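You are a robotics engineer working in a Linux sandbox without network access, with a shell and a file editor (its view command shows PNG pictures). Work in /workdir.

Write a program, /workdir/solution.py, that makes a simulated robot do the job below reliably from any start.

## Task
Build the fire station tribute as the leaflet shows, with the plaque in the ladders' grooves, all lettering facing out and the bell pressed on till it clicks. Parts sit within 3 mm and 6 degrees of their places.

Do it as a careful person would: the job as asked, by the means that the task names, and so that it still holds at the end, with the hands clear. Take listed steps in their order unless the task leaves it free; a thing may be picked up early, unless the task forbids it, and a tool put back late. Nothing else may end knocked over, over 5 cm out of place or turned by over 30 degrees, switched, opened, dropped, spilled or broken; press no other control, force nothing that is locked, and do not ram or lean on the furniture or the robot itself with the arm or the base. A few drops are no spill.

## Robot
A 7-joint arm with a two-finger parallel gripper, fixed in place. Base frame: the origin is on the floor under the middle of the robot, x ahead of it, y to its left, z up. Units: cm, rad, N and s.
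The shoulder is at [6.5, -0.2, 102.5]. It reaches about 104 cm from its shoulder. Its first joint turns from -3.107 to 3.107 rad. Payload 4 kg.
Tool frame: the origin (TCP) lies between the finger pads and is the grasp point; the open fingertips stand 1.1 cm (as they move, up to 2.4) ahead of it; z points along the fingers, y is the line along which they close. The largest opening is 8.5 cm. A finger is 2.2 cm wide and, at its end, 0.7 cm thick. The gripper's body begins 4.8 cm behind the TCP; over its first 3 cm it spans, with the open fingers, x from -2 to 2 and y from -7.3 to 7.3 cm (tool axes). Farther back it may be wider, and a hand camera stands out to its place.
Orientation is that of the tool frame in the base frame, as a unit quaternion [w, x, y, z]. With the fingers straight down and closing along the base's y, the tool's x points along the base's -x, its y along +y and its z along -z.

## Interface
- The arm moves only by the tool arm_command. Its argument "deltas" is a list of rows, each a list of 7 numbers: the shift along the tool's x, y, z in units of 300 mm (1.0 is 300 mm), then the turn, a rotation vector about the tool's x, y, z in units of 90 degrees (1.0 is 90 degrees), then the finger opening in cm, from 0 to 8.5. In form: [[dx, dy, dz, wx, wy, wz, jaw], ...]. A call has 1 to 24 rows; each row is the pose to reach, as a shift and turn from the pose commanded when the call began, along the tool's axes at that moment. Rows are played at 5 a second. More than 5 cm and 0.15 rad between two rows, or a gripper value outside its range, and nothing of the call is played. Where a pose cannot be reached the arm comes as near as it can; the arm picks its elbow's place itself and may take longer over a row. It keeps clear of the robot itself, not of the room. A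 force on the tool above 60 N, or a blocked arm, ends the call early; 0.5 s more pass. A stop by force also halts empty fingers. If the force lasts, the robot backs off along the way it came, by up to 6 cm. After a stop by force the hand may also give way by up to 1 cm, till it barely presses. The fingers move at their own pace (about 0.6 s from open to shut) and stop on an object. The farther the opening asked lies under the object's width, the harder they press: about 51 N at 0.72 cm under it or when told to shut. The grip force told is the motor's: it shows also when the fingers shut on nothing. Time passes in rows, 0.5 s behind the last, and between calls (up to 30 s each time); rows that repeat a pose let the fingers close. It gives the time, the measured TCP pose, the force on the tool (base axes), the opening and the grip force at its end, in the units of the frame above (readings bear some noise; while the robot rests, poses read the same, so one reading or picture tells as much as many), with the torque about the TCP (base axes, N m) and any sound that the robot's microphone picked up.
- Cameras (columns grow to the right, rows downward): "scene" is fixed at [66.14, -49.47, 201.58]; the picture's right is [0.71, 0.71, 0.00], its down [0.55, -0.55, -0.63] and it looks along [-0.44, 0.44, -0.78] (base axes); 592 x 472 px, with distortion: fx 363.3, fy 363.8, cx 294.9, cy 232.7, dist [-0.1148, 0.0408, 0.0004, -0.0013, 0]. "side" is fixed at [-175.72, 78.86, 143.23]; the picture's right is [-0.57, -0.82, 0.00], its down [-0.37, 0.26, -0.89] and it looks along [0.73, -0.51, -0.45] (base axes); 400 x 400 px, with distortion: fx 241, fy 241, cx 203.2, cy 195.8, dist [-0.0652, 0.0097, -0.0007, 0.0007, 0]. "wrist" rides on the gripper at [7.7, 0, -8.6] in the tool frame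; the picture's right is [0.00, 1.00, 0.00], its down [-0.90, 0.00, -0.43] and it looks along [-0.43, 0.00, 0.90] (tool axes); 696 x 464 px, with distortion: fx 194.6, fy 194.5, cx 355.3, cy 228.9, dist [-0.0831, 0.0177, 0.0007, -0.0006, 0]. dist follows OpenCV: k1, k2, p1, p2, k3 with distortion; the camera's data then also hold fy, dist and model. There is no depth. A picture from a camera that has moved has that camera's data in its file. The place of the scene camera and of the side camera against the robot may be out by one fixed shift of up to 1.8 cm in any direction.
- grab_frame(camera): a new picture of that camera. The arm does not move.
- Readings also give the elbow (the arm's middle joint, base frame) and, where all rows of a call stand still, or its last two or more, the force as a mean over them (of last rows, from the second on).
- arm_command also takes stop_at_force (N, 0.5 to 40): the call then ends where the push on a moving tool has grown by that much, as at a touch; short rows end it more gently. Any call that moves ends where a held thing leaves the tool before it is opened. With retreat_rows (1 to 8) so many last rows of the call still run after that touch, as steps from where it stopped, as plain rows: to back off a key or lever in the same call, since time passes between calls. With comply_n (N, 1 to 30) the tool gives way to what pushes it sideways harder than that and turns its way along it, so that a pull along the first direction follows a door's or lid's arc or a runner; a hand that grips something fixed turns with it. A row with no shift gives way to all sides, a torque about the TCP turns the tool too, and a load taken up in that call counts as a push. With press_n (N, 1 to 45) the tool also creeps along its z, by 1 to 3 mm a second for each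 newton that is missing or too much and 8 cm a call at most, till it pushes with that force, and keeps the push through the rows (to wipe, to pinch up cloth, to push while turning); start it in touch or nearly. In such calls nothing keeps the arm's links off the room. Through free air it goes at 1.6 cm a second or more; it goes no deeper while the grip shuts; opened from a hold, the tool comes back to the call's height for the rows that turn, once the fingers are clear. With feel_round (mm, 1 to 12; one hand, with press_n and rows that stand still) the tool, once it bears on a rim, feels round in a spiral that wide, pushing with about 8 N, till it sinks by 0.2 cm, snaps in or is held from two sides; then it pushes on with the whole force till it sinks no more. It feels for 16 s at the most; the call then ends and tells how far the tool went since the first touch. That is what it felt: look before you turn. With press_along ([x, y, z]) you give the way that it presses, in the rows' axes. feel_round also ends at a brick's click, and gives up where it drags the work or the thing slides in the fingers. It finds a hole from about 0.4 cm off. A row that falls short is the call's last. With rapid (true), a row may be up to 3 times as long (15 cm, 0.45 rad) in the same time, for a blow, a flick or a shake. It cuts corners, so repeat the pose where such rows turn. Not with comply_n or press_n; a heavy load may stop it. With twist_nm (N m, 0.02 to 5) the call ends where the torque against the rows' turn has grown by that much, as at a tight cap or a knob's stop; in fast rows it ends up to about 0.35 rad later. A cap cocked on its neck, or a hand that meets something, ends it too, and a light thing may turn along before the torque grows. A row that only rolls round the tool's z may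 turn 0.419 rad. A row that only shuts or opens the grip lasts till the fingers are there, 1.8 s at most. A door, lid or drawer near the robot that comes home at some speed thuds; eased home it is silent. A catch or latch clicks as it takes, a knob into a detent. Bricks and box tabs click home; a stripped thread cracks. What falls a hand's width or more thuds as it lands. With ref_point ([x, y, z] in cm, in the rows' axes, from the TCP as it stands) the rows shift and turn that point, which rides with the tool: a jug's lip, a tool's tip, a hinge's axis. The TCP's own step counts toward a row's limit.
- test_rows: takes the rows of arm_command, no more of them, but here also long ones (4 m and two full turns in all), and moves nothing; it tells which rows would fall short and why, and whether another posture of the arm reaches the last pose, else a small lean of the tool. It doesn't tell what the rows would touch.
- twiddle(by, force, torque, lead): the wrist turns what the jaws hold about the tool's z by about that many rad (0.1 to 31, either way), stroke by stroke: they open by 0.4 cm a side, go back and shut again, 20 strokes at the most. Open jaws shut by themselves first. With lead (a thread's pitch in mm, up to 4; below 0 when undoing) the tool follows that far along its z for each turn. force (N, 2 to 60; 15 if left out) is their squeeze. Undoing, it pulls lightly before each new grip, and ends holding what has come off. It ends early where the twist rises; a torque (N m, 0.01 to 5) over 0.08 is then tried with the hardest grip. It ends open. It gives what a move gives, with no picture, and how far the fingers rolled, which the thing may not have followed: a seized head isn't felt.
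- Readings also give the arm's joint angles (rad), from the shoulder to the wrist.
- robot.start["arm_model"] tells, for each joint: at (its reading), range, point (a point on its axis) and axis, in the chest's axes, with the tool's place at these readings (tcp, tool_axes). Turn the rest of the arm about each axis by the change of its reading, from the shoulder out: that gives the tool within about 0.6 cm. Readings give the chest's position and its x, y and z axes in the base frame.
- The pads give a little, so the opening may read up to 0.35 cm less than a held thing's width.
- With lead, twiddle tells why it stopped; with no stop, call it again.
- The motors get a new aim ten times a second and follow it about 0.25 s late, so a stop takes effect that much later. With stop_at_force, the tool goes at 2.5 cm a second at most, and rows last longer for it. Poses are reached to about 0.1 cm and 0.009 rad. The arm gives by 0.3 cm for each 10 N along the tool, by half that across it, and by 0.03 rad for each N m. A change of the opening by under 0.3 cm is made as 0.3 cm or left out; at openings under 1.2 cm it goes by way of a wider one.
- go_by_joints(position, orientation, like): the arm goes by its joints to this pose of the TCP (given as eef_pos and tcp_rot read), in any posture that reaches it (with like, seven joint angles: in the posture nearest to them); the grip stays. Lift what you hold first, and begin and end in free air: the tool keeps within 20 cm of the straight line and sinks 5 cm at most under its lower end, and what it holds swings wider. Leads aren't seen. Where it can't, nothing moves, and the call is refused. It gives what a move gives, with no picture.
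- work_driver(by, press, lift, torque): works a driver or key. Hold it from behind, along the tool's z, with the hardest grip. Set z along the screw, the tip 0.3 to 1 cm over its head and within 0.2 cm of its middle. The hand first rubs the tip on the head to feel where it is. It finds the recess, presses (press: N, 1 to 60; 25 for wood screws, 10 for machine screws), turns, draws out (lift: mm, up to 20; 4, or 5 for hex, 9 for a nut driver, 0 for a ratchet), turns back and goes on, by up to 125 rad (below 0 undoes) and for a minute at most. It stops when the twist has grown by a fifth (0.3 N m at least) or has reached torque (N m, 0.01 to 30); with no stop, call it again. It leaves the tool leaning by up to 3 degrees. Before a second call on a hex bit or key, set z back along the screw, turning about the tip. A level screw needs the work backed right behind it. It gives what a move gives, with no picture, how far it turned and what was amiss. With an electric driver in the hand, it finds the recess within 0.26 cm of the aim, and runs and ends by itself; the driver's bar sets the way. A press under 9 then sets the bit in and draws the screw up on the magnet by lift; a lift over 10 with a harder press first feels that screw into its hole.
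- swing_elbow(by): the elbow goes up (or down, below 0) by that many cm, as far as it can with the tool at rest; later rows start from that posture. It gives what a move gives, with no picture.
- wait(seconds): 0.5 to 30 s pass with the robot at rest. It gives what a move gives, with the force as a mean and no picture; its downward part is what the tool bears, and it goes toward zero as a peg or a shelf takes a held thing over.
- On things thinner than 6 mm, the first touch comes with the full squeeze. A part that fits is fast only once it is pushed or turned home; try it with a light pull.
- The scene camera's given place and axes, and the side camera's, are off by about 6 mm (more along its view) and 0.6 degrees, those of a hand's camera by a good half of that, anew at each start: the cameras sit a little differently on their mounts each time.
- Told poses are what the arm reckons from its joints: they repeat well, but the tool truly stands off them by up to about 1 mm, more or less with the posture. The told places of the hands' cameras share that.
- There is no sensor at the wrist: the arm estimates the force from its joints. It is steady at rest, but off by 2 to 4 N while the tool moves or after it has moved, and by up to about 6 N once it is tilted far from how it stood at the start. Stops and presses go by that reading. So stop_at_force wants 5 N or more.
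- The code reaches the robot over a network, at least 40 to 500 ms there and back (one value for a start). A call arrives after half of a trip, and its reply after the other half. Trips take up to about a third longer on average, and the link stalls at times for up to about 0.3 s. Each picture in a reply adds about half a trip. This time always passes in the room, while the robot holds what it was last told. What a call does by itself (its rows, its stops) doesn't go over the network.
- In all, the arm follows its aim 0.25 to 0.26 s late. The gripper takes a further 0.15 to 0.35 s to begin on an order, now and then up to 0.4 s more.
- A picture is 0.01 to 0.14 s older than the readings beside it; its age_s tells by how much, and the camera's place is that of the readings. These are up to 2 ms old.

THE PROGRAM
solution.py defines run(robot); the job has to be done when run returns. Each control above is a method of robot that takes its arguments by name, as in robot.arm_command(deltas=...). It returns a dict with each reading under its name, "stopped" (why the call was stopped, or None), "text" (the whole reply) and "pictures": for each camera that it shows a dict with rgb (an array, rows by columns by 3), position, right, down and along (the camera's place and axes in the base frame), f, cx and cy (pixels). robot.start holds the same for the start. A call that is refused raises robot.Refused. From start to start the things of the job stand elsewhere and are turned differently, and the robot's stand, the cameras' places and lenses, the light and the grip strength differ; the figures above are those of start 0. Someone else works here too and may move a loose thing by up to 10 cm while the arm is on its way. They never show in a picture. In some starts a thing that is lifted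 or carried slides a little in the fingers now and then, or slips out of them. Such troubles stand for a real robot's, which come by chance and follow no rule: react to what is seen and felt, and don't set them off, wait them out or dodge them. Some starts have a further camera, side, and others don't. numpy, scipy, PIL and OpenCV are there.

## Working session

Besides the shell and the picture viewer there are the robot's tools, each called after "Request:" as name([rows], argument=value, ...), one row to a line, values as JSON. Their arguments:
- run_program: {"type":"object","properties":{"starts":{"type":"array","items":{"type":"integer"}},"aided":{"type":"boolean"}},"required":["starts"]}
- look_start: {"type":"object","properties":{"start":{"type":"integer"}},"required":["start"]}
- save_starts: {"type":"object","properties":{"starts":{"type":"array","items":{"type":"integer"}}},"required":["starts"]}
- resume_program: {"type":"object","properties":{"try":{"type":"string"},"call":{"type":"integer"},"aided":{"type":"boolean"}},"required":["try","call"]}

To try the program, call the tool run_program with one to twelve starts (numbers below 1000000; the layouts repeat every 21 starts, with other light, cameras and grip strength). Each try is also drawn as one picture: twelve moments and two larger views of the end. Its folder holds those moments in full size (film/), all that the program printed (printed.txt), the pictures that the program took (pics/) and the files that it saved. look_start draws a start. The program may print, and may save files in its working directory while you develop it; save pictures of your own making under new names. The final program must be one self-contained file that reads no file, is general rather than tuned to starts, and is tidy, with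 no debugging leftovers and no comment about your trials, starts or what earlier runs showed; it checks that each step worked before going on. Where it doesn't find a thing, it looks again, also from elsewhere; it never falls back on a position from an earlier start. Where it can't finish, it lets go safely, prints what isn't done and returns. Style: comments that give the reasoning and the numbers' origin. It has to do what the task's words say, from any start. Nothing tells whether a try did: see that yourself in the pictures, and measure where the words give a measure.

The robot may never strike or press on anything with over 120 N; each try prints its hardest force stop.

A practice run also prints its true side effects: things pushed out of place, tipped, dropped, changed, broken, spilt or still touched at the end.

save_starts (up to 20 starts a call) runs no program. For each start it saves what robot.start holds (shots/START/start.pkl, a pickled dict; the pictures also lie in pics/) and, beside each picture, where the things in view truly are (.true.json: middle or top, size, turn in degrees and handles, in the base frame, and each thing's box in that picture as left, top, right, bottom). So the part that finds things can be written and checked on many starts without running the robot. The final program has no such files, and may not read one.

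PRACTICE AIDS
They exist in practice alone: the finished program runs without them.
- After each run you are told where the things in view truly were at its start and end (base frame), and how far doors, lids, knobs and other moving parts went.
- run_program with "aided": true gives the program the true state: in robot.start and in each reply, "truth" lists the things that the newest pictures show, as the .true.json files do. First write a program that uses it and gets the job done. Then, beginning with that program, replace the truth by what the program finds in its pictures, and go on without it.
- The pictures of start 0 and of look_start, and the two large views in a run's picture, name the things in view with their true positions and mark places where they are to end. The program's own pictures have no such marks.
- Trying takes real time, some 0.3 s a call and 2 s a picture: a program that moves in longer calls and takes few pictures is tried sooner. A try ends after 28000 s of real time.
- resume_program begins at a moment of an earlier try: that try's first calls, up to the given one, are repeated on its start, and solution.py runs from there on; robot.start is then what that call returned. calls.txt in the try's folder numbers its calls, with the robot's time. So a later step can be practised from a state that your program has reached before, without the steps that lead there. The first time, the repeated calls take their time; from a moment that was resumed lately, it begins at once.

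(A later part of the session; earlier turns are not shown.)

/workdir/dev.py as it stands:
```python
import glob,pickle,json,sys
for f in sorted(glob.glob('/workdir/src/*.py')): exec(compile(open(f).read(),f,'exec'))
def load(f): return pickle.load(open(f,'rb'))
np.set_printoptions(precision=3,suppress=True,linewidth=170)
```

```bash
cd /workdir && cat src/f_base.py src/g_find.py
```

```text
# ---------------------------------------------------------------------------------------------
# Finding the base, and calibrating the hand camera on it
# ---------------------------------------------------------------------------------------------

def spot_base(view):
    """A red hexagon on blue, ranged by its known size: (score, pose up to sixths of a turn)."""
    red, green, blue = cv2.GaussianBlur(view.rgb, (0, 0), 0.7).transpose(2, 0, 1)
    mask = (red > 1.7 * np.maximum(green, blue)) & (red > 40)
    best = 0.0, None
    for contour in cv2.findContours(mask.astype(np.uint8), cv2.RETR_EXTERNAL,
                                    cv2.CHAIN_APPROX_NONE)[0]:
        rays = view.rays(contour[:, 0])
        if cv2.contourArea(contour) < 120 or rays[:, 2].max() > -0.1:
            continue
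        outline = cv2.convexHull((rays[:, :2] / -rays[:, 2:]).astype(np.float32))
        sums = cv2.moments(outline)
        middle = np.array([sums["m10"], sums["m01"]]) / sums["m00"]
        # The hexagon covers 260 square cm, and its outline lies about 1 cm over the board.
        drop = np.sqrt(265 / sums["m00"])
        spokes = (rays[:, :2] / -rays[:, 2:] - middle) * drop
        sixth = (norm(spokes) ** 8 * np.exp(6j * np.arctan2(spokes[:, 1], spokes[:, 0]))).sum()
        pose = (shift(*view.eye + np.r_[middle * drop, -drop - 1])
                @ rot_z(np.degrees(np.angle(sixth)) / 6))
        ring = view.project(apply(pose, np.c_[polygon(13, 36), np.zeros(36)]))
        colours = view.sample(ring[None])[0]
        on_blue = np.mean((colours[:, 2] > 1.1 * colours[:, 0]) & view.inside(ring))
        score = on_blue * min(1, 11 / norm(spokes).max()) ** 3
        if norm(pose[:3, 3] - SHOULDER) < 100 and pose[2, 3] > 50 and score > best[0]:
            best = score, pose
    return best


def look_pose(point, height, roll=0, lean=0):
    """A tool pose at that height over the point, with the camera above the point."""
    yaw = heading(point - SHOULDER) + roll
    return drawn_in(shift(*point) @ rot_z(yaw) @ shift(-6, 0, height) @ rot_y(lean) @ DOWN)


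def find_base(arm):
    """The base's rough pose, or None.  The hand stays at least as high as it starts."""
    level = arm.pose[2, 3]
    hints = [spot_base(View(picture)) for picture in arm.robot.start["pictures"].values()]
    spots = [pose[:3, 3] for score, pose in sorted(hints, key=lambda h: -h[0]) if score > 0.3]
    spots += [apply(rot_z(bearing(arm.pose) + turn), [55, 0, level - 35])
              for turn in (0, 35, -35, 70, -70)]
    for spot in spots:
        for _ in range(3):
            arm.move(look_pose(spot, max(level - spot[2], 24)))
            view = arm.picture()
            score, pose = spot_base(view)
            if score < 0.3:
                break
            spot = pose[:3, 3]
            pose, met = fit([view], BASE, pose, [1, 1, 2, 0, 0, 8], (8, 5, 3, 2, 1))
            # The outline repeats every 60 degrees; the pockets tell which side is the front.
            sides = sorted((fit([view], POCKETS, pose @ rot_z(turn), [0.1] * 3 + [0, 0, 0.5],
                                (1.5, 1), apply(pose, BASE.triangles))[1], turn)
                           for turn in range(0, 360, 60))
            if met > 0.3 and sides[-1][0] > 1.2 * sides[-2][0]:
                return pose @ rot_z(sides[-1][1])
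            spot = spot + np.random.default_rng(len(spots)).uniform(-4, 4, 3) * [1, 1, 0]
    return None


def calibration_views(arm, base):
    """Pictures of the base from all round: turning tells the camera's mounting from the base's
    place, and leaning and the fingers' outline tell its height."""
    views, outward = [], heading(base[:3, 3] - SHOULDER)
    for roll, lean, height, jaw in ((0, 0, 15, 8.5), (-140, 0, 9, 8.5), (-70, 20, 9, 3.0),
                                    (0, -25, 9, 3.0), (70, 20, 9, 0.0), (140, 0, 9, 8.5)):
        arm.jaw = jaw
        level = shift(*base[:3, 3] + height * UP) @ rot_z(outward + roll) @ shift(-1.5)
        options = [level @ rot_y(share * lean) @ DOWN for share in (1, 0.6, 0.3)]
        arm.move(next(filter(within_reach, options), drawn_in(level @ DOWN)))
        views.append(arm.picture())
    return views


def calibrate(views, base):
    """The camera's offset from its told pose, the base's pose, and the share of edges met."""
    def poses_of(x):
        offset = inv(step_pose(x[:6]))
        moves = [view.told @ offset @ inv(view.told) for view in views]
        return ([move @ base @ step_pose(x[6:]) for move in moves]
                + [move @ view.tool for move, view in zip(moves, views)])

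    sightings = ([(view, BASE + POCKETS) for view in views]
                 + [(view, pads(view.gap)) for view in views])
    # The description allows the camera about 4 mm and 0.4 degrees; the board lies level.
    x, met = adjust(sightings, poses_of, [0.4] * 6 + [1, 1, 2, 0.02, 0.02, 3],
                    (12, 8, 5, 3, 2, 1, 1))
    return step_pose(x[:6]), base @ step_pose(x[6:]), met


# ---------------------------------------------------------------------------------------------
# Finding parts.  Where all views agree that the board is covered, something stands; poses that
# fill that hull are guessed, and the pictures' edges decide between the guesses.
# ---------------------------------------------------------------------------------------------

CELL = 0.2
LAYERS = {"any": 1, "gold": 2, "red": 3, "black": 4, "white": 5, "not red": 6}
UPRIGHT = [np.eye(4)]
ANY_SIDE = [rot_x(a) for a in (0, 90, 180, 270)] + [rot_y(90), rot_y(-90)]


def ramp(values, low, high):
    return np.clip((values - low) / (high - low), 0, 1)


def classify(view, board):
    """Layers of the picture: seen at all (not the hand), not bare ground, and each colour.

    Colours are log ratios against the board in the same picture, which cancels exposure and
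    colour cast.  On that scale the grey table is 0.3 warm, and a shadow up to 0.8 dark.
    """
    height, width = view.rgb.shape[:2]
    hand = np.zeros((height, width), np.uint8)
    for triangle in np.clip(view.project(view.fingers), -2000, 2000):
        cv2.fillConvexPoly(hand, np.round(triangle).astype(np.int32), 1)
    hand[int(0.8 * height):] = 1
    seen = cv2.dilate(hand, np.ones((5, 5), np.uint8)) == 0
    rays = view.rays(np.mgrid[:height, :width][::-1].reshape(2, -1).T) @ board[:3, :3]
    eye = apply(inv(board), view.eye)
    ground = (eye + rays * eye[2] / np.maximum(-rays[:, 2:], 1e-3)).reshape(height, width, 3)
    on_board = (np.abs(ground[..., :2]) < BOARD.corners.max(0)[:2] - 0.3).all(2)
    red, green, blue = np.log(cv2.GaussianBlur(view.rgb, (0, 0), 0.6) + 8).transpose(2, 0, 1)
    tones = np.array([red - blue, green - (red + blue) / 2, (red + green + blue) / 3])
    samples = tones[:, on_board & seen] if (on_board & seen).sum() > 500 else tones[:, seen]
    bare = samples[:, samples[0] < np.percentile(samples[0], 20) + 0.15]
    warm, green, light = tones - np.median(bare, 1)[:, None, None]
    vivid = ramp(warm, 0.35, 0.55)
    covered = np.maximum.reduce([np.where(on_board, ramp(warm, 0.1, 0.25), ramp(warm, 0.4, 0.6)),
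                                 ramp(-light, 0.6, 1.0), ramp(light, 0.25, 0.45),
                                 ramp(view.rgb.min(2), 215, 240)])
    reddish = vivid * ramp(-green, 0.06, 0.2)
    layers = [np.ones_like(warm), covered, vivid * ramp(green, -0.06, 0.03), reddish,
              (1 - vivid) * ramp(-light, 0.4, 0.8),
              (1 - ramp(warm, 0.5, 0.7)) * ramp(light, -0.4, 0) * ramp(warm, 0.05, 0.2),
              covered * (1 - reddish)]
    return [(layer * seen).astype(np.float32) for layer in layers]


def votes(views, points, colours):
    """For a 2-D array of points, the share of views that show each colour there, and how many
    views see the point.  Near views count more."""
    total, count = 0, 0
    for view in views:
        pixels = view.project(points).astype(np.float32)
        shares = np.array([cv2.remap(view.layers[i], pixels, None, cv2.INTER_LINEAR)
                           for i in [0] + [LAYERS[colour] for colour in colours]])
        total, count = total + shares / norm(points - view.eye), count + shares[0]
    return total[1:] / (total[0] + 1e-4), count


class Ground:
    """A height map round a spot, in the board's frame, and the hull that views carve over it."""

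    def __init__(self, views, board, things, spot, half, height):
        self.board, self.low = board, np.r_[np.asarray(spot) - half, -1.0]
        x, y, z = (np.arange(a, b, CELL) for a, b in zip(self.low, np.r_[np.add(spot, half), height]))
        self.floor = np.full((len(x), len(y)), BOARD.corners[:, 2].min(), np.float32)
        for shape, pose in [(BOARD, board), *things]:
            for block in shape.blocks:
                block = apply(inv(board) @ pose, block)
                outline = cv2.convexHull(((block - self.low)[:, 1::-1] / CELL).astype(np.float32))
                top = np.full_like(self.floor, -9)
                cv2.fillConvexPoly(top, np.round(outline).astype(np.int32), block[:, 2].max())
                self.floor = np.maximum(self.floor, top)
        self.views, self.cells = views, np.stack(np.meshgrid(x, y, z, indexing="ij"), -1)
        self.hulls = {}

    def carve(self, cells, colour):
        points = apply(self.board, cells.reshape(len(cells), -1, 3))
        (covered, tinted), count = votes(self.views, points, ["any", colour])
        hull = covered ** 3 * ramp(tinted, 0.1, 0.6) * ramp(count, 1, 2)
        return hull.reshape(cells.shape[:-1])

    def footprints(self):
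        """Unexplained patches just over the floor, each as the (x, y) of its cells."""
        cells = self.cells[:, :, 0].copy()
        cells[..., 2] = np.maximum(self.floor, -0.5) + 0.35
        # The hull is a little wider than a known thing, so its surroundings are left out too.
        steps = cv2.morphologyEx(np.maximum(self.floor, 0), cv2.MORPH_GRADIENT, np.ones((5, 5)))
        mask = (steps < 0.3) & np.where(self.floor < 0.3, self.carve(cells, "any") > 0.5,
                                        self.carve(cells, "not red") > 0.7)
        mask = cv2.morphologyEx(mask.astype(np.uint8), cv2.MORPH_OPEN, np.ones((3, 3), np.uint8))
        count, labels = cv2.connectedComponents(mask)
        patches = [cells[labels == label][:, :2] for label in range(1, count)]
        return [patch for patch in patches if len(patch) * CELL ** 2 > 1.0]

    def hull(self, colour):
        if colour not in self.hulls:
            over_floor = self.cells[..., 2] > self.floor[..., None]
            self.hulls[colour] = self.carve(self.cells, colour) * over_floor
        return self.hulls[colour]

    def guesses(self, part, shape, spots, rests, lean, count):
        """The distinct poses that best fill the hull, as (score, pose): a random search.

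        Each lies on one of its rests over one of the spots, leaning by that many degrees at most,
        and is let down till it touches the floor.
        """
        random = np.random.default_rng(0)
        low, high = shape.corners.min(0), shape.corners.max(0)
        inner = random.permutation(shape.skin(0.3))[:150]
        cloud = random.uniform(low - 0.7, high + 0.7, (4000, 3))
        outer = cloud[np.abs(shape.outside(cloud) - 0.55) < 0.2][:120]
        points = (np.r_[inner, outer] - (low + high) / 2).astype(np.float32)
        hull = self.hull("red" if part.colour == "red" else "not red")
        last = np.array(hull.shape) - 1

        def rate(rows):
            turn = (Rotation.from_rotvec(np.radians(rows[:, 2:5] * [1, 1, 0]))
                    * Rotation.from_rotvec(np.radians(rows[:, 2:5] * [0, 0, 1]))).as_matrix()
            turn = turn @ np.array(rests)[rows[:, 5].astype(int), :3, :3]
            placed = points @ turn.transpose(0, 2, 1).astype(np.float32)
            i, j = (np.clip((placed[..., k] + (rows[:, k:k + 1] - self.low[k])) / CELL + 0.5,
                            0, last[k]).astype(int) for k in (0, 1))
            lift = (self.floor[i, j] - placed[..., 2])[:, :len(inner)].max(1)
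            k = np.clip((placed[..., 2] + lift[:, None] - self.low[2]) / CELL + 0.5, 0, last[2])
            filled = hull[i, j, k.astype(int)]
            poses = np.tile(np.eye(4), (len(rows), 1, 1))
            poses[:, :3, :3], poses[:, :3, 3] = turn, np.c_[rows[:, :2], lift]
            score = filled[:, :len(inner)].mean(1) - 0.6 * filled[:, len(inner):].mean(1)
            return score, self.board @ poses @ shift(*-(low + high) / 2)

        size = int(1500 * len(rests) * (1 + lean / 10))
        rows = np.c_[random.choice(spots, size), random.uniform(-lean, lean, (size, 2)),
                     random.uniform(0, 360, size), random.integers(len(rests), size=size)]
        for spread in (1, 0.5, 0):
            score, poses = rate(rows)
            kept = []
            for i in np.argsort(-score)[:40 * count]:
                if len(kept) < count and all(part.apart(poses[i], poses[k]) > 1 for k in kept):
                    kept.append(i)
            if spread:
                noise = random.normal(size=(100, 1, 6)) * [0.3, 0.3, lean / 6, lean / 6, 8, 0]
                rows = np.r_[rows[kept], (rows[kept] + spread * noise).reshape(-1, 6)]
        return [(score[i], poses[i]) for i in kept]


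def tint(views, part, pose, colour, blockers):
    """The share of the part that shows the colour, and in how many views' worth it was seen."""
    points = apply(pose, part.core)
    total = np.zeros(2)
    for view in views:
        shown = points[~hidden(view.eye, points, blockers)]
        if len(shown):
            shares, seen = votes([view], shown[None], [colour])
            total += (shares[0] * seen).sum(), seen.sum()
    return total[0] / (total[1] + 1e-6), total[1] / len(points)


def lettering(views, part, pose, blockers):
    """The part's -y face, flattened and evened out, from the view that shows it best; or None."""
    x, z = np.meshgrid(np.linspace(-0.42, 0.42, 48), np.linspace(0.26, 0.74, 24))
    points = apply(pose, np.stack([x, np.full_like(x, -0.5), z], -1) * part.size)
    best, face = 0.2, None
    for view in views:
        pixels = view.project(points)
        shown = view.sample(pixels, view.layers[0]) > 0.5
        shown &= ~hidden(view.eye, points.reshape(-1, 3), blockers).reshape(x.shape)
        worth = unit(points[12, 24] - view.eye) @ pose[:3, 1] * shown.mean() ** 2
        if worth > best:
            grey = np.log(np.maximum(view.sample(pixels).mean(2), 0) + 20)
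            grey[~shown] = np.median(grey[shown])
            best, face = worth, cv2.GaussianBlur(grey, (0, 0), 0.8) - cv2.blur(grey, (13, 1))
    return face


def best_views(views, point, count):
    """The nearest views that show the point."""
    shown = [view for view in views if votes([view], point[None, None], [])[1][0, 0] > 0.5]
    return sorted(shown, key=lambda view: norm(view.eye - point))[:count]
```

```bash
cd /workdir && cat src/h_bench.py src/i_plan.py
```

```text
# ---------------------------------------------------------------------------------------------
# The bench: where everything is
# ---------------------------------------------------------------------------------------------

LEVEL = [0.3, 0.3, 0, 0, 0, 8]                  # how a fit may move a part that lies flat
ANYHOW = [0.3, 0.3, 0.2, 6, 6, 8]               # and one that may lean
SURE = 0.38                                     # right shapes meet 0.45 to 0.8 of their edges


class Bench:
    """What is known of the base, the stands and the parts."""

    def __init__(self, base):
        self.base, self.board = base, base @ shift(0, -4)
        self.parts = kit()
        # The leaflet's left end, right end and foot; till it is measured, all behind the board.
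        self.leaflet = -50, 50, 13.5

    def things(self, *but):
        """Everything on the board but those parts, as (shape, pose)."""
        return ([(BASE, self.base)]
                + [(p.stand, p.stand_pose) for p in self.parts if p.stand_pose is not None]
                + [(p.shape, p.pose) for p in self.parts if p.pose is not None and p not in but])

    def blockers(self, *but):
        return np.concatenate([apply(pose, shape.triangles) for shape, pose in self.things(*but)])

    def clearance(self, points, slack, *but):
        """How near the points come to anything but those parts."""
        (x, y, z), (left, right, foot) = apply(inv(self.base), points).T, self.leaflet
        # The table lies the board's thickness down, and the leaflet leans back by 36 degrees.
        gaps = np.minimum(z + 0.9, np.maximum.reduce(
            [0.81 * (foot - y) + 0.58 * (z + 0.6), left - x, x - right]))
        for shape, pose in [(BOARD, self.board), *self.things(*but)]:
            local = apply(inv(pose), points)
            near = ((local > shape.corners.min(0) - 2) & (local < shape.corners.max(0) + 2)).all(1)
            if near.any():
                gaps[near] = np.minimum(gaps[near], shape.outside(local[near]))
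        return (gaps - slack).min()

    def measure_leaflet(self, views):
        """The paper is the one wide patch on the table behind the board."""
        x, y = np.meshgrid(np.arange(-50, 50, 0.5), np.arange(13.5, 22, 0.25))
        table = apply(self.base, np.stack([x, y, np.full_like(x, -0.9)], -1))
        paper = (votes(views, table, ["any"])[0][0] > 0.6).astype(np.uint8)
        paper = cv2.morphologyEx(paper, cv2.MORPH_OPEN, np.ones((5, 17), np.uint8)) > 0
        if paper.any(0).sum() * 0.5 > 25:
            # Shade may hide an end, so the sheet is given an A3 page's 42 cm from either.
            left, right = x[paper].min(), x[paper].max()
            self.leaflet = min(left, right - 42) - 1, max(right, left + 42) + 1, y[paper].min() - 1

    def home(self, part):
        return self.base @ part.home

    def seats(self, part):
        """The slots that the part goes into, as (pose, depth), its own place first."""
        seats = [(self.home(part), part.depth)]
        if part.stand is not None:
            seats += [(p.stand_pose, p.stand.corners[:, 2].max()) for p in self.parts
                      if p.stand is part.stand and p.stand_pose is not None]
        return seats

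    def seat_of(self, part):
        """The slot that the part stands in, whichever way round, or None."""
        return next((seat for seat in self.seats(part)
                     if norm(apply(seat[0], part.middle) - part.centre) < 0.6), None)

    def in_place(self, part):
        """The task allows 3 mm and 6 degrees; a third of that is left for the camera's error."""
        if part.pose is None:
            return False
        home = self.home(part)
        turned = min(distance(part.pose @ twin, home)[1] for twin in part.twins)
        if part.shape is BELL:
            turned = np.degrees(np.arccos(min(1, part.pose[2, 2])))
        return norm(part.centre - apply(home, part.middle)) < 0.22 and turned < 4

    def flattened(self, part, pose):
        """The pose set flat on the surface or seat that it nearly lies on, or None."""
        up = pose[2, :3]
        axis = np.eye(3)[np.abs(up).argmax()] * np.sign(up[np.abs(up).argmax()])
        pose = pose @ part.turned(spin(np.degrees(np.cross(axis, up))))
        lowest = apply(inv(self.base) @ pose, part.shape.corners)[:, 2].min()
        floors = np.array([0, -0.9, 1.2, TIER, part.home[2, 3]])
        drop = floors[np.abs(floors - lowest).argmin()] - lowest
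        return shift(z=drop) @ pose if abs(drop) < 0.25 and axis @ up > 0.995 else None

    def refit(self, part, views, pose, blockers, margin=0.12):
        """The pose refined: flat, unless a leaning pose meets that many more of its edges."""
        pivot = shift(*apply(pose, part.middle))
        free, met = fit(views, part.shape, pose, ANYHOW, (3, 2, 1.5, 1), blockers, pivot)
        flats = [flat for flat in (self.flattened(part, free), self.flattened(part, pose))
                 if flat is not None]
        for flat in flats:
            level, level_met = fit(views, part.shape, flat, LEVEL, (2, 1, 1), blockers, pivot)
            if level_met > met - margin:
                return level, level_met
        return free, met

    def anchor(self, view, *but):
        """Shifts the view's camera till the base fits: told poses are only good to 1 mm."""
        seen, met = fit([view], BASE + POCKETS, self.base, [0.1, 0.1, 0.03, 0, 0, 0.2], (2, 1, 1),
                        self.blockers(*but))
        return self.base @ inv(seen) if met > SURE else np.eye(4)

    def ground(self, views, patch, *but):
        """The ground round a patch, as the nearest views show it."""
        middle = patch.mean(0)
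        near = best_views(views, apply(self.board, [*middle, 1]), 5)
        half = np.abs(patch - middle).max(0) + 3
        return Ground(near, self.board, self.things(*but), middle, half, 11) if near else None

    def match(self, part, ground, patch, any_side):
        """The part's best fit on the patch: (hull score, edges met, pose)."""
        racked = part.stand is not None and part.stand_pose is None
        shape = part.shape + part.stand if racked else part.shape
        rests, lean, count = (ANY_SIDE, 35, 16) if any_side and not racked else (UPRIGHT, 0, 6)
        guesses = ground.guesses(part, shape, patch, rests, lean, count)
        blockers, views, results = self.blockers(part), ground.views[:4], [(0, 0, None)]
        for score, pose in guesses:
            if score > max(0.2, guesses[0][0] - 0.2):
                pose, met = (self.refit(part, views, pose, blockers) if lean
                             else fit(views, shape, pose, LEVEL, (3, 2, 1), blockers))
                results.append((score, met, pose))
        return max(results, key=lambda result: result[1] + 0.2 * result[0])

    def unexplained(self, views, beside):
        """Patches that nothing known accounts for, on the board and that far beside its ends."""
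        return Ground(views, self.board, self.things(), (0, 0), (38 + beside, 19), 0).footprints()

    def identify(self, views, patches, any_side):
        """Matches missing parts to the patches, the surest first; tells whether it found any."""
        missing, matches = [part for part in self.parts if part.pose is None], []
        for patch in patches if missing else []:
            ground, fits = self.ground(views, patch), {}
            for part in missing if ground else []:
                if part.shape not in fits:
                    fits[part.shape] = self.match(part, ground, patch, any_side)
                score, met, pose = fits[part.shape]
                if met > SURE:
                    shade, _ = tint(ground.views, part, pose, part.colour, self.blockers())
                    matches.append((met + 0.4 * score + 0.2 * shade, part, pose))
        for _, part, pose in sorted(matches, key=lambda match: -match[0]):
            taken = any(other.shape.outside(apply(inv(other.pose) @ pose, part.core)).min() < 0
                        for other in missing if other.pose is not None)
            if part.pose is None and not taken:
                part.pose = pose
                if part.stand is not None and part.stand_pose is None:
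                    part.stand_pose = pose
        return any(part.pose is not None for part in missing)

    def moved(self, views):
        """The parts in whose place the views show bare ground."""
        gone = []
        for part in self.parts:
            if part.pose is not None:
                colour = "red" if part.colour == "red" else "not red"
                shade, seen = tint(views, part, part.pose, colour, self.blockers(part))
                if seen > 0.6 and shade < 0.35:
                    gone.append(part)
        return gone

    def examine(self, part, views):
        """Refines the part's pose from close views; False if they don't show it there."""
        blockers, options = self.blockers(part), [part.pose]
        if self.seat_of(part) is None:
            patch = apply(inv(self.board), part.centre)[:2] + polygon(1, 12) * (np.arange(12) / 6)[:, None]
            ground = self.ground(views, patch, part)
            if ground:
                guesses = ground.guesses(part, part.shape, patch, [inv(self.board) @ part.pose], 0, 5)
                options += [pose for _, pose in guesses if part.apart(pose, part.pose) > 0.7]
        elif not part.lettered:
            options.append(part.pose @ rot_z(180))
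        pose, met = max((self.refit(part, views, option, blockers) for option in options),
                        key=lambda result: result[1])
        if met > SURE:
            part.pose = self.right_way_round(part, pose, views) if part.lettered else pose
        return met > SURE

    def right_way_round(self, part, pose, views):
        """Of a plate's four like poses, the one that has the lettering where it is seen.

        The lettered face is learnt at first sight, upright in its stand.  A face that can't be
        seen is given a score between a blank one's and a match's.
        """
        poses = [pose @ part.turned(turn) for turn in (np.eye(4), rot_z(180), rot_y(180), rot_x(180))]
        faces = [lettering(views, part, option, self.blockers(part)) for option in poses]
        if part.face is None:
            best = int(np.argmax([0.04 if face is None else face.std() for face in faces[:2]]))
            part.face = faces[best]
            return poses[best]
        known = unit(part.face.ravel())
        scores = [0.3 if face is None else face.ravel() @ known / (norm(face.ravel()) + 0.7)
                  for face in faces]
        return poses[int(np.argmax(scores))]


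# ---------------------------------------------------------------------------------------------
# Planning: how to hold a part, where to set it down on the way, and how to get there
# ---------------------------------------------------------------------------------------------

MOST_LEAN = 52                                  # two leans of 45 degrees stand a fallen part up
CARRY = 6.3                                     # clears the tallest loose part, wherever it is


class Hold:
    """One way to hold a part; frame is the tool's pose in the part's frame.

    A canted hold meets the faces a little aslant; it only serves to fetch a part out of a corner.
    """

    def __init__(self, part, grip, frame, cant, cost):
        self.part, self.grip, self.frame, self.canted, self.cost = part, grip, frame, cant != 0, cost
        self.closed = round(grip.width + 0.1 + 0.025 * abs(cant), 1)
        # Open pads clear a face by 4.5 mm, and the bell's lip by 3.
        self.opening = round(max(self.closed, 2.6 * (part.shape is BELL)) + 0.8, 1)

    @cached_property
    def back(self):
        """How far back along the tool the open fingers are clear of the part."""
        return tip_ahead(self.opening) - apply(inv(self.frame), self.part.corners)[:, 2].min() + 0.9

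    @cached_property
    def sound(self):
        """Whether the pads bear on enough of the patch, and the hand touches nothing else."""
        x, _, z = apply(inv(self.frame), self.grip.patch).T
        borne = np.mean((np.abs(x) < 1.1) & (np.abs(z - tip_ahead(self.closed) + 1.9) < 1.9))
        points, slack = hand_points(self.closed)
        return (borne * self.grip.area > min(0.3, 0.5 * self.grip.area)
                and (self.part.shape.outside(apply(self.frame, points)) - slack / 2).min() > 0)


@lru_cache(None)
def holds(part):
    """The ways to hold the part, the cheapest first: straight from above, deep, by the first grip."""
    slants = [(lean, 0) for lean in (-8, 8, *range(-180, 180, 15))]
    if part.size[2] < 2:
        slants += product((0, -8, 8, -15, 15), (-7, 7, -13, 13))
    found = []
    for grip, (lean, cant), flip in product(part.grips, slants, (0, 180)):
        turn = rot_y(lean) @ rot_x(cant) @ DOWN @ rot_z(flip)
        for (rank, aim), past in product(enumerate(grip.aims), np.arange(grip.deepest, -0.1, -0.25)):
            cost = grip.cost + 0.035 * min(abs(lean), 90) + 0.08 * abs(cant) + 0.1 * rank - 0.3 * past
            found.append(Hold(part, grip, aim @ turn @ shift(z=past - tip_ahead(grip.width)), cant, cost))
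    return sorted(found, key=lambda hold: hold.cost)


class Station:
    """A pose in which the part stays by itself, and how deep it sits there."""

    def __init__(self, pose, depth=0.0, stand=None, final=False):
        self.pose, self.depth, self.stand, self.final = pose, depth, stand, final
        self.tried = {}

    def room(self, bench, hold, frame):
        """How far the hand stays from everything else when it holds the part here, or -1."""
        tool = self.pose @ frame
        if -tool[2, 2] < np.cos(np.radians(MOST_LEAN)):
            return -1
        before, above = tool @ shift(z=-hold.back), shift(z=self.depth + 0.9) @ tool
        if not (all(map(within_reach, (tool, before, above))) and hold.sound):
            return -1
        least = np.inf
        for pose, gap in ((tool, hold.closed), (tool, hold.opening), (before, hold.opening)):
            points, slack = hand_points(gap)
            least = min(least, bench.clearance(apply(pose, points), slack, hold.part))
            if least < 0.12:
                return -1
        return least

    def cost(self, bench, hold):
        """What the hold costs here: tight places, a leaning tool and a wound wrist count."""
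        if hold not in self.tried:
            room, tool = self.room(bench, hold, hold.frame), self.pose @ hold.frame
            self.tried[hold] = np.inf if room < 0 else (
                0.3 * max(0, 0.4 - room) + 1 + tool[2, 2] + 0.1 * (unfold(tool)[5] / 150) ** 2
                + 0.2 * (not within_reach(tool, 3)))
        return self.tried[hold]


def best_hold(bench, part, start, end):
    """The cheapest hold that serves at both stations: (cost, hold)."""
    best = np.inf, None
    for hold in holds(part):
        # A seat is tight, so the hold counts double there.
        own = hold.cost * (2 if end.final else 1)
        if own >= best[0]:
            break
        if not (hold.canted and end.depth) and own + start.cost(bench, hold) < best[0]:
            cost = own + start.cost(bench, hold) + end.cost(bench, hold)
            best = min(best, (cost, hold), key=lambda entry: entry[0])
    return best


def free_spot(bench, part):
    """A roomy place on the board, at an easy distance from the robot and near the part."""
    spots = apply(bench.board, [(x, y, 0) for x in range(-31, 32, 2) for y in range(-11, 8, 2)])
    others = np.concatenate([apply(pose, shape.skin(1.0)) for shape, pose in bench.things(part)])
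    room = norm(spots[:, None, :2] - others[:, :2]).min(1)
    worth = (np.minimum(room, 8) - 0.08 * np.abs(norm(spots[:, :2] - SHOULDER[:2]) - 52)
             - 0.02 * norm(spots - part.centre))
    return spots[worth.argmax()]


def stopovers(bench, part):
    """Where the part may be set down on the way: its slots, and the board, any way round."""
    seats, spot = bench.seats(part), free_spot(bench, part)
    stations = [Station(seats[0][0] @ rot_z(180), part.depth)] if part.shape is LADDER else []
    for pose, depth in seats[1:]:
        if bench.clearance(apply(pose, part.core[part.core[:, 2] > depth + 0.3]), 0, part) > 0.1:
            stations += [Station(pose @ turn, depth, part.stand) for turn in turns(180)]
    rests = list(part.rests)
    if abs(part.pose[2, 2]) < 0.5 and part.stand is None:
        rests.append(shift(*-part.pose[:3, 3]) @ part.pose)
    for rest, turn in product(rests, turns(90)):
        pose = rot_z(heading(spot - SHOULDER)) @ turn @ rest @ shift(*-part.middle)
        stations.append(Station(shift(*spot - UP * apply(pose, part.shape.corners)[:, 2].min()) @ pose))
    return stations


def plan(bench, part):
    """The first leg of the cheapest way to the part's place: (cost, hold, from, to).

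    Setting the part down costs 2.5, as much as a hold that leans by 45 degrees at the seat.
    """
    seat = bench.seat_of(part)
    start = Station(part.pose, seat[1] if seat else 0.0)
    twins = part.twins if len(part.twins) < 4 else turns(90)
    goals = [Station(bench.home(part) @ twin, part.depth, final=True) for twin in twins]
    # A part that lies askew is known less well, so it is first laid flat and looked at again.
    askew = seat is None and np.abs(part.pose[2, :3]).max() < 0.99
    best, layer, stations = (np.inf, None, start, None), [(0.0, start, None)], None
    for leg in range(4):
        for (spent, here, first), goal in product(layer, goals):
            if spent < best[0] and (leg or not askew):
                cost, hold = best_hold(bench, part, here, goal)
                if spent + cost < best[0]:
                    best = (spent + cost, *(first or (hold, start, goal)))
        layer = [entry for entry in layer if entry[0] + 2.5 < best[0]]
        if not layer or leg == 3:
            break
        stations, reached = stations or stopovers(bench, part), []
        for there in stations:
            ways = []
            for spent, here, first in layer:
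                cost, hold = best_hold(bench, part, here, there)
                ways.append((spent + cost + 2.5, there, first or (hold, start, there)))
            reached.append(min(ways, key=lambda way: way[0]))
        layer = sorted(reached, key=lambda way: way[0])
    return best


def route(bench, start, goal, gap, held=None):
    """Corners of a free way for the tool: up, across and down, as low as is safe; or None.

    held is a part and its pose in the tool frame.
    """
    points, slack = hand_points(gap)
    if held:
        carried = apply(held[1], held[0].shape.skin(0.4))
        points, slack = np.r_[points, carried], np.r_[slack, np.zeros(len(carried))]

    def room(pose):
        return bench.clearance(apply(pose, points), slack, *held[:1] if held else ())

    def free(a, b, least):
        return all(within_reach(pose, 0) and room(pose) > least for pose in between(a, b, 1.5))

    def raised(pose, level):
        lowest = apply(pose, points)[:, 2].min() - bench.base[2, 3]
        return pose if lowest > level else drawn_in(shift(z=level - lowest) @ pose)

    leaving, arriving = (min(room(pose), 0.7) - 0.1 for pose in (start, goal))
    if distance(start, goal)[0] < 3 and free(start, goal, min(leaving, arriving)):
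        return [goal]
    for level in np.arange(CARRY, 26, 1.5):
        up, over = raised(start, level), raised(goal, level)
        if up is None or over is None or not (free(start, up, leaving) and free(goal, over, arriving)):
            continue
        halfway = fold((unfold(up) + unfold(over)) / 2)
        for corners in ([up, over], [up, drawn_in(halfway), over]):
            if all(corner is not None for corner in corners) and all(
                    free(a, b, min(0.9, room(up) - 0.1, room(over) - 0.1) if level > 22 else 0.9)
                    for a, b in zip(corners, corners[1:])):
                return corners + [goal]
    return None
```

```bash
cd /workdir && cat src/j_work.py rec.py replay.py mk.sh
```

```text
# ---------------------------------------------------------------------------------------------
# The work
# ---------------------------------------------------------------------------------------------

ATTEMPTS = 10                                   # picks per part, those for turning it over included
SURVEY = ((0, -17), (-15, -17), (-32, -16), (-34, 4), (-14, 7), (14, 7), (34, 4), (32, -16),
          (15, -17))


class Stuck(Exception):
    """The job can't go on; the text tells why."""


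class Worker:
    """Looks, picks and places.  held is the part in the fingers and its pose in the tool frame."""

    def __init__(self, arm, bench, offset):
        self.arm, self.bench, self.offset = arm, bench, offset
        self.held = None
        self.random = np.random.default_rng(0)

    # Going about and looking

    def look(self):
        view = self.arm.picture()
        view.camera = view.told @ self.offset
        view.layers = classify(view, self.bench.board)
        return view

    def travel(self, goal):
        """Goes to the pose by a free way; False if there is none, or the arm didn't get there."""
        arm = self.arm
        gap = round(arm.gap if self.held else max(arm.gap, arm.jaw), 1)
        corners = route(self.bench, arm.aim, goal, min(gap, OPEN), self.held)
        return corners is not None and arm.move(*corners, stride=3.0)

    def look_from(self, eye, yaw):
        """A picture from above that point, as low as is safe, or None."""
        points, slack = hand_points(OPEN)
        for height in np.arange(11, 22, 1.5):
            pose = drawn_in(shift(*eye[:2], self.bench.base[2, 3] + height) @ rot_z(yaw)
                            @ shift(-MOUNT[0, 3]) @ DOWN)
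            if pose is not None and self.bench.clearance(apply(pose, points), slack) > 1.2:
                return self.look() if self.travel(pose) else None
        return None

    def look_at(self, point, sides):
        """Pictures of the point from 11 cm to each of those sides (headings)."""
        views, outward = [], heading(point - SHOULDER)
        rolls = [np.clip(wrap(side - outward), -140, 140) for side in sides]
        for roll in sorted(rolls, key=lambda roll: roll * np.sign(-unfold(self.arm.aim)[5] or 1)):
            view = self.look_from(point + apply(rot_z(outward + roll), [11, 0, 0]), outward + roll)
            if view is not None:
                views.append(view)
        return views

    def survey(self):
        """Looks over the whole board, and finds the parts that are missing or have moved."""
        arm, bench = self.arm, self.bench
        # Not everything is known now, so the hand stays over the height of the finished tribute.
        arm.move(drawn_in(shift(z=max(0, bench.base[2, 3] + 18 - arm.aim[2, 3])) @ arm.aim))
        arm.jaw = OPEN
        height, views = 15 if bench.parts[-2].pose is None or not bench.in_place(bench.parts[-2]) else 18, []
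        for x, y in SURVEY:
            arm.move(look_pose(apply(bench.base, [x, y, 0]), height))
            views.append(self.look())
        bench.measure_leaflet(views)
        for part in bench.moved(views):
            part.pose = None
        while bench.identify(views, bench.unexplained(views, 1), False):
            pass
        for beside in (1, 9):
            if any(part.pose is None for part in bench.parts):
                bench.identify(views, bench.unexplained(views, beside), True)

    def inspect(self, part):
        """Looks at the part from two sides, and checks that its neighbours are still there."""
        bench = self.bench
        if part.pose is None:
            return False
        self.arm.jaw = OPEN
        front = heading(-part.pose[:3, 1]) + 35
        views = self.look_at(part.centre, (front, front + 180))
        if norm(part.centre - bench.base[:3, 3]) < 15:
            for view in views:
                view.camera = bench.anchor(view) @ view.camera
        if not views or not bench.examine(part, views):
            part.pose = None
        for other in bench.moved(views):
            other.pose = None
        return part.pose is not None

    # Picking

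    def settle(self, goal, point):
        """Brings a point of the tool frame sideways to where it is in the goal pose.

        The motors move in steps of about 1 mm and half a degree, more than the seats' play.  Each
        new approach ends at another place between the steps, so it is made till one ends well.
        """
        arm = self.arm
        for attempt in range(16):
            wobble = self.random.uniform(-1, 1, 3) * [1.5, 1.5, 4]
            detour = [shift(z=0.7) @ goal @ spin(wobble)] if attempt else []
            if not arm.move(*detour, goal, stride=1.5):
                return False
            if norm((apply(arm.pose, point) - apply(goal, point))[:2]) < 0.025 + 0.003 * attempt:
                break
        return True

    def pick(self, hold, station):
        """Takes the part and lifts it free; False if it isn't in the fingers."""
        arm, bench, part = self.arm, self.bench, hold.part
        arm.jaw = hold.opening
        back = shift(z=-hold.back)
        if not self.travel(part.pose @ hold.frame @ back):
            return False
        # Seen from here, the errors of the arm's posture drop out.  It may also have been moved.
        view, blockers = self.look(), bench.blockers(part)
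        flat = bench.flattened(part, part.pose) is not None
        pose, met = fit([view], part.shape, part.pose, np.array(LEVEL if flat else ANYHOW) / 4,
                        (4, 3, 2, 1), blockers, shift(*part.centre))
        trace("before", part, view=view, pose=pose, met=met)
        if met < 0.3 or part.apart(pose, part.pose) > 0.5:
            return False
        part.pose, grasp = pose, pose @ hold.frame
        arm.move(grasp @ back, stride=1.5)
        if arm.move(grasp, stride=0.5, stop_at_force=8):
            arm.grip(0)
            trace("grip", part, gap=arm.gap, width=hold.grip.width)
            if -0.3 < arm.gap - hold.grip.width < (0.5 if hold.canted else 0.25):
                self.held = part, self.centred(hold, inv(arm.pose) @ part.pose)
                trace("gripped", part, view=self.look(), held=self.held[1])
                arm.move(shift(z=station.depth + 0.9) @ arm.aim, stride=0.8)
                part.pose = None
                return True
        arm.grip(hold.opening)
        arm.move(arm.aim @ back, stride=1.5)
        return False

    @staticmethod
    def centred(hold, pose):
        """The part's pose in the tool once the pads have pushed it to their middle and squared it."""
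        if hold.canted:
            return pose
        spot = apply(inv(pose), [0, 0, tip_ahead(hold.closed) - 0.4])
        spot = apply(hold.grip.frame, apply(inv(hold.grip.frame), spot) * [1, 0, 1])
        across = pose[:3, :3] @ hold.grip.frame[:3, 1]
        turn = np.degrees(np.cross(across, [0, np.sign(across[1]), 0]))
        if hold.part.shape.faces and len(hold.part.grips) > 2:
            turn = turn * 0
        x, _, z = apply(pose, spot)
        return shift(x, 0, z) @ spin(turn) @ shift(*-apply(pose, spot)) @ pose

    # Placing

    def release(self, hold):
        arm = self.arm
        part, pose = self.held
        arm.grip(hold.opening)
        part.pose, self.held = arm.pose @ pose, None
        arm.move(arm.aim @ shift(z=-hold.back), stride=1.5)

    def lower(self, seat):
        """Straight down from where the tool is to a touch; tells how high the part still is."""
        arm = self.arm

        def height():
            return (arm.pose @ self.held[1])[2, 3] - seat[2, 3]

        arm.move(shift(z=-height() - 0.15) @ arm.pose, stride=0.3, stop_at_force=6)
        trace("lower", self.held[0], height=height(), force=arm.force, stopped=arm.stopped,
              off=pose_step(inv(seat) @ arm.pose @ self.held[1]))
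        return height()

    def place(self, hold, station):
        """Carries the part to the station and sets it in."""
        arm, bench, part = self.arm, self.bench, hold.part
        seat = station.pose
        if not self.travel(shift(z=station.depth + 0.9) @ seat @ inv(self.held[1])):
            raise Stuck(f"found no way to carry the {part.name}")
        if arm.gap < hold.grip.width - 0.3:
            self.held = None
            return
        if not station.depth:
            self.lower(seat)
            return self.release(hold)
        view = self.look()
        if station.stand is None:
            seat = inv(bench.anchor(view)) @ seat
        trace("hover", part, view=view, held=self.held[1], seat=seat,
              shifted=pose_step(inv(station.pose) @ seat))
        for attempt in range(8):
            hop = shift(*self.random.normal(0, 0.03 * min(attempt, 3), 2))
            self.settle(hop @ shift(z=station.depth + 0.3) @ seat @ inv(self.held[1]), self.held[1][:3, 3])
            height = self.lower(seat)
            if height > 0.2 and attempt % 2 and part.home[2, 3] < TIER:
                arm.play([arm.aim] * 2, press_n=10, feel_round=3, press_along=list(-arm.pose[2, :3]))
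                height = (arm.pose @ self.held[1])[2, 3] - seat[2, 3]
                trace("feel", part, height=height, off=pose_step(inv(seat) @ arm.pose @ self.held[1]))
            if height < 0.2:
                break
            arm.move(shift(z=station.depth + 0.4 - height) @ arm.pose, stride=0.8)
        if station.final and part.shape is BELL:
            self.press()
        self.release(hold)

    def press(self):
        arm = self.arm
        start = arm.pose
        aim = start
        for step in range(7):
            aim = shift(*(start[:3, 3] - arm.pose[:3, 3])[:2], -0.25) @ aim
            arm.play([aim] * 4, loaded=True)
            trace("press", self.held[0], force=arm.force, heard=arm.heard, off=pose_step(inv(start) @ arm.pose))
            if arm.heard or arm.stopped:
                break
        arm.play([start] * 4)

    def build(self, part):
        """Brings one part to its place."""
        bench = self.bench
        for _ in range(ATTEMPTS):
            self.inspect(part)
            if any(other.pose is None for other in bench.parts):
                self.survey()
                continue
            trace("seen", part, pose=part.pose, off=pose_step(inv(bench.home(part)) @ part.pose))
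            if bench.in_place(part):
                return
            _, hold, start, end = plan(bench, part)
            if hold is None:
                raise Stuck(f"found no way to take the {part.name}")
            if self.pick(hold, start):
                self.place(hold, end)
        raise Stuck(f"the {part.name} didn't go into its place")


def run(robot):
    arm = Arm(robot)
    arm.square_up(110)
    base = find_base(arm)
    offset, base, met = calibrate(calibration_views(arm, base), base)
    bench = Bench(base)
    worker = Worker(arm, bench, offset)
    trace("start", None, worker=worker)
    worker.survey()
    for part in bench.parts:
        worker.build(part)
    arm.move(shift(z=5) @ arm.aim)


# ---- development only: records the calls, and logs against the truth ----
import pickle, time, traceback
np.set_printoptions(precision=2, suppress=True, linewidth=200)
LOG, CALLS, STATE, TRUTH = [], [], {}, {}
KEYS = dict(zip([p.name for p in kit()], ['black name', 'gold name', 'white name', 'two', 'four', 'hydrant', 'ladder', 'ladder', 'finished', 'beam', 'bell']))


def true_of(part, near):
    c = [t for t in TRUTH.get('now', []) if KEYS[part.name] in t['name']]
    return min(c, key=lambda t: norm(np.array(t['centre']) - near)) if c else None


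def trace(tag, part, view=None, worker=None, **k):
    if worker is not None:
        STATE['w'] = worker
    w = STATE.get('w')
    text = f"{len(CALLS):4d} {part.name if part else '':17s}{tag:8s}"
    pose = k.pop('pose', None)
    if 'held' in k:
        pose = w.arm.pose @ k.pop('held')
    if view is not None and pose is not None:
        STATE.setdefault('views', []).append((len(CALLS), tag, part, view, pose)) if STATE.get('keep') else 0
    k.pop('seat', None)
    if pose is not None:
        c = apply(pose, part.middle); t = true_of(part, c)
        if t: text += f" err{c - t['centre']} yaw{wrap(heading(pose[:3, 0]) - t['yaw']):.0f} tilt{t['tilt']}"
    text += ' ' + ' '.join(f'{a}={round(float(b), 2) if isinstance(b, (float, np.floating)) else b}' for a, b in k.items())
    LOG.append(text)
    if STATE.get('echo'): print(text, flush=True)


class Recorder:
    def __init__(self, robot):
        self.robot, self.Refused, self.start = robot, robot.Refused, robot.start
        CALLS.append(('start', {}, self.pack(robot.start)))

    def pack(self, o):
        o = dict(o)
        if 'truth' in o:
            tr = o['truth']; tr = tr['things'] if isinstance(tr, dict) else tr
            if tr: TRUTH['now'] = tr
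        if not STATE.get('keep'):
            o['pictures'] = {c: dict(p, rgb=cv2.imencode('.png', p['rgb'])[1]) for c, p in (o.get('pictures') or {}).items()}
        return o

    def __getattr__(self, name):
        def call(**k):
            o = getattr(self.robot, name)(**k)
            CALLS.append((name, k, self.pack(o) if not STATE.get('keep') else (self.pack(o), None)[1]))
            if o.get('heard') or o.get('stopped') and 'stop_at_force' not in k:
                trace('event', None, heard=o.get('heard'), stopped=o.get('stopped'))
            return o
        return call


real_run = run


def run(robot):
    t = time.process_time()
    try:
        real_run(Recorder(robot))
    except Exception as e:
        LOG.append(traceback.format_exc()); print(repr(e))
    open('log.txt', 'w').write('\n'.join(LOG) + '\n')
    pickle.dump(CALLS, open('calls.pkl', 'wb'))
    print('cpu', round(time.process_time() - t))
"""Offline helpers: views and truth-based bench from a recorded run."""
from truth import *
from ba import overlay, look, rect
exec(open('/workdir/rec.py').read().replace('real_run = run','real_run = globals().get("run")'))
import dev; dev.trace=trace
class End(BaseException): pass
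class Fake:
    class Refused(Exception): pass
    def __init__(s,run,stop=None,strict=True):
        s.calls=load(glob.glob(f'runs/{run}*/calls.pkl')[0]); s.i=0; s.stop=stop or len(s.calls); s.start=s.un(s.calls[0][2]); s.strict=strict
    def un(s,o):
        o=dict(o); o['pictures']={c:dict(p,rgb=cv2.imdecode(p['rgb'],1)) for c,p in (o.get('pictures') or {}).items()}; return o
    def __getattr__(s,name):
        def call(**k):
            s.i+=1
            if s.i>=s.stop: raise End('stop')
            n,a,o=s.calls[s.i]
            if n!=name: raise End(f'diverged at {s.i}: {n} vs {name}')
            return s.un(o)
        return call
def replay(run,stop=None,echo=False):
    STATE.update(keep=True,echo=echo); f=Fake(run,stop)
    try: real_run(Recorder(f))
    except End as e: print(e)
    return STATE['w']
class Run:
    """Direct access, without replaying: calibration is redone and cached."""
    def __init__(s,run):
        s.f=Fake(run); s.dir=glob.glob(f'runs/{run}*')[0]; s.calls=s.f.calls
        s.pics=[i for i,c in enumerate(s.calls) if c[0]=='grab_frame']
        try: s.off,s.base=load(s.dir+'/cal.pkl')
        except Exception:
            w=replay(run,int(open(s.dir+'/log.txt').readline().split()[0])+1); s.off,s.base=w.offset,w.bench.base; pickle.dump((s.off,s.base),open(s.dir+'/cal.pkl','wb'))
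        s.bench=Bench(s.base)
    def view(s,i):
        o=s.f.un(s.calls[i][2]); v=View(o['pictures']['wrist']); j=i
        while 'finger_gap' not in s.calls[j][2]: j-=1
        v.gap=round(min(max(s.calls[j][2]['finger_gap'],0),OPEN),1); v.fingers=apply(v.tool,(pads(v.gap)+links(v.gap)).triangles)
        v.camera=v.told@s.off; v.layers=classify(v,s.bench.board); return v
    def before(s,i,n=1): return [s.view(j) for j in [p for p in s.pics if p<i][-n:]]
    def truth(s,i):
        while 'truth' not in s.calls[i][2]: i-=1
        tr=s.calls[i][2]['truth']; return tr['things'] if isinstance(tr,dict) else tr
def crop(v,shape,pose,blockers=NOTHING,half=None,size=330,dots=True,gain=1):
    P=apply(pose,shape.corners); c=P.mean(0); half=half or norm(P-c).max()*1.25
    im=look(v,c,half,size,gain)
    if dots:
        z=unit(c-v.eye); x=unit(np.cross(z,UP)); y=np.cross(z,x)
        p,_=edge_points(v,shape,pose,blockers,1.5); d=apply(pose,p)-v.eye; k=norm(c-v.eye)/(d@z)
        for a,b in zip(d@x*k,d@y*k): cv2.circle(im,(int(size/2+a*size/2/half),int(size/2+b*size/2/half)),1,(0,255,0),-1)
    return im
def save(ims,n): cv2.imwrite('/workdir/pics/tmp.png',tile(ims,n))
#!/bin/bash
cat src/*.py $1 > solution.py
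```

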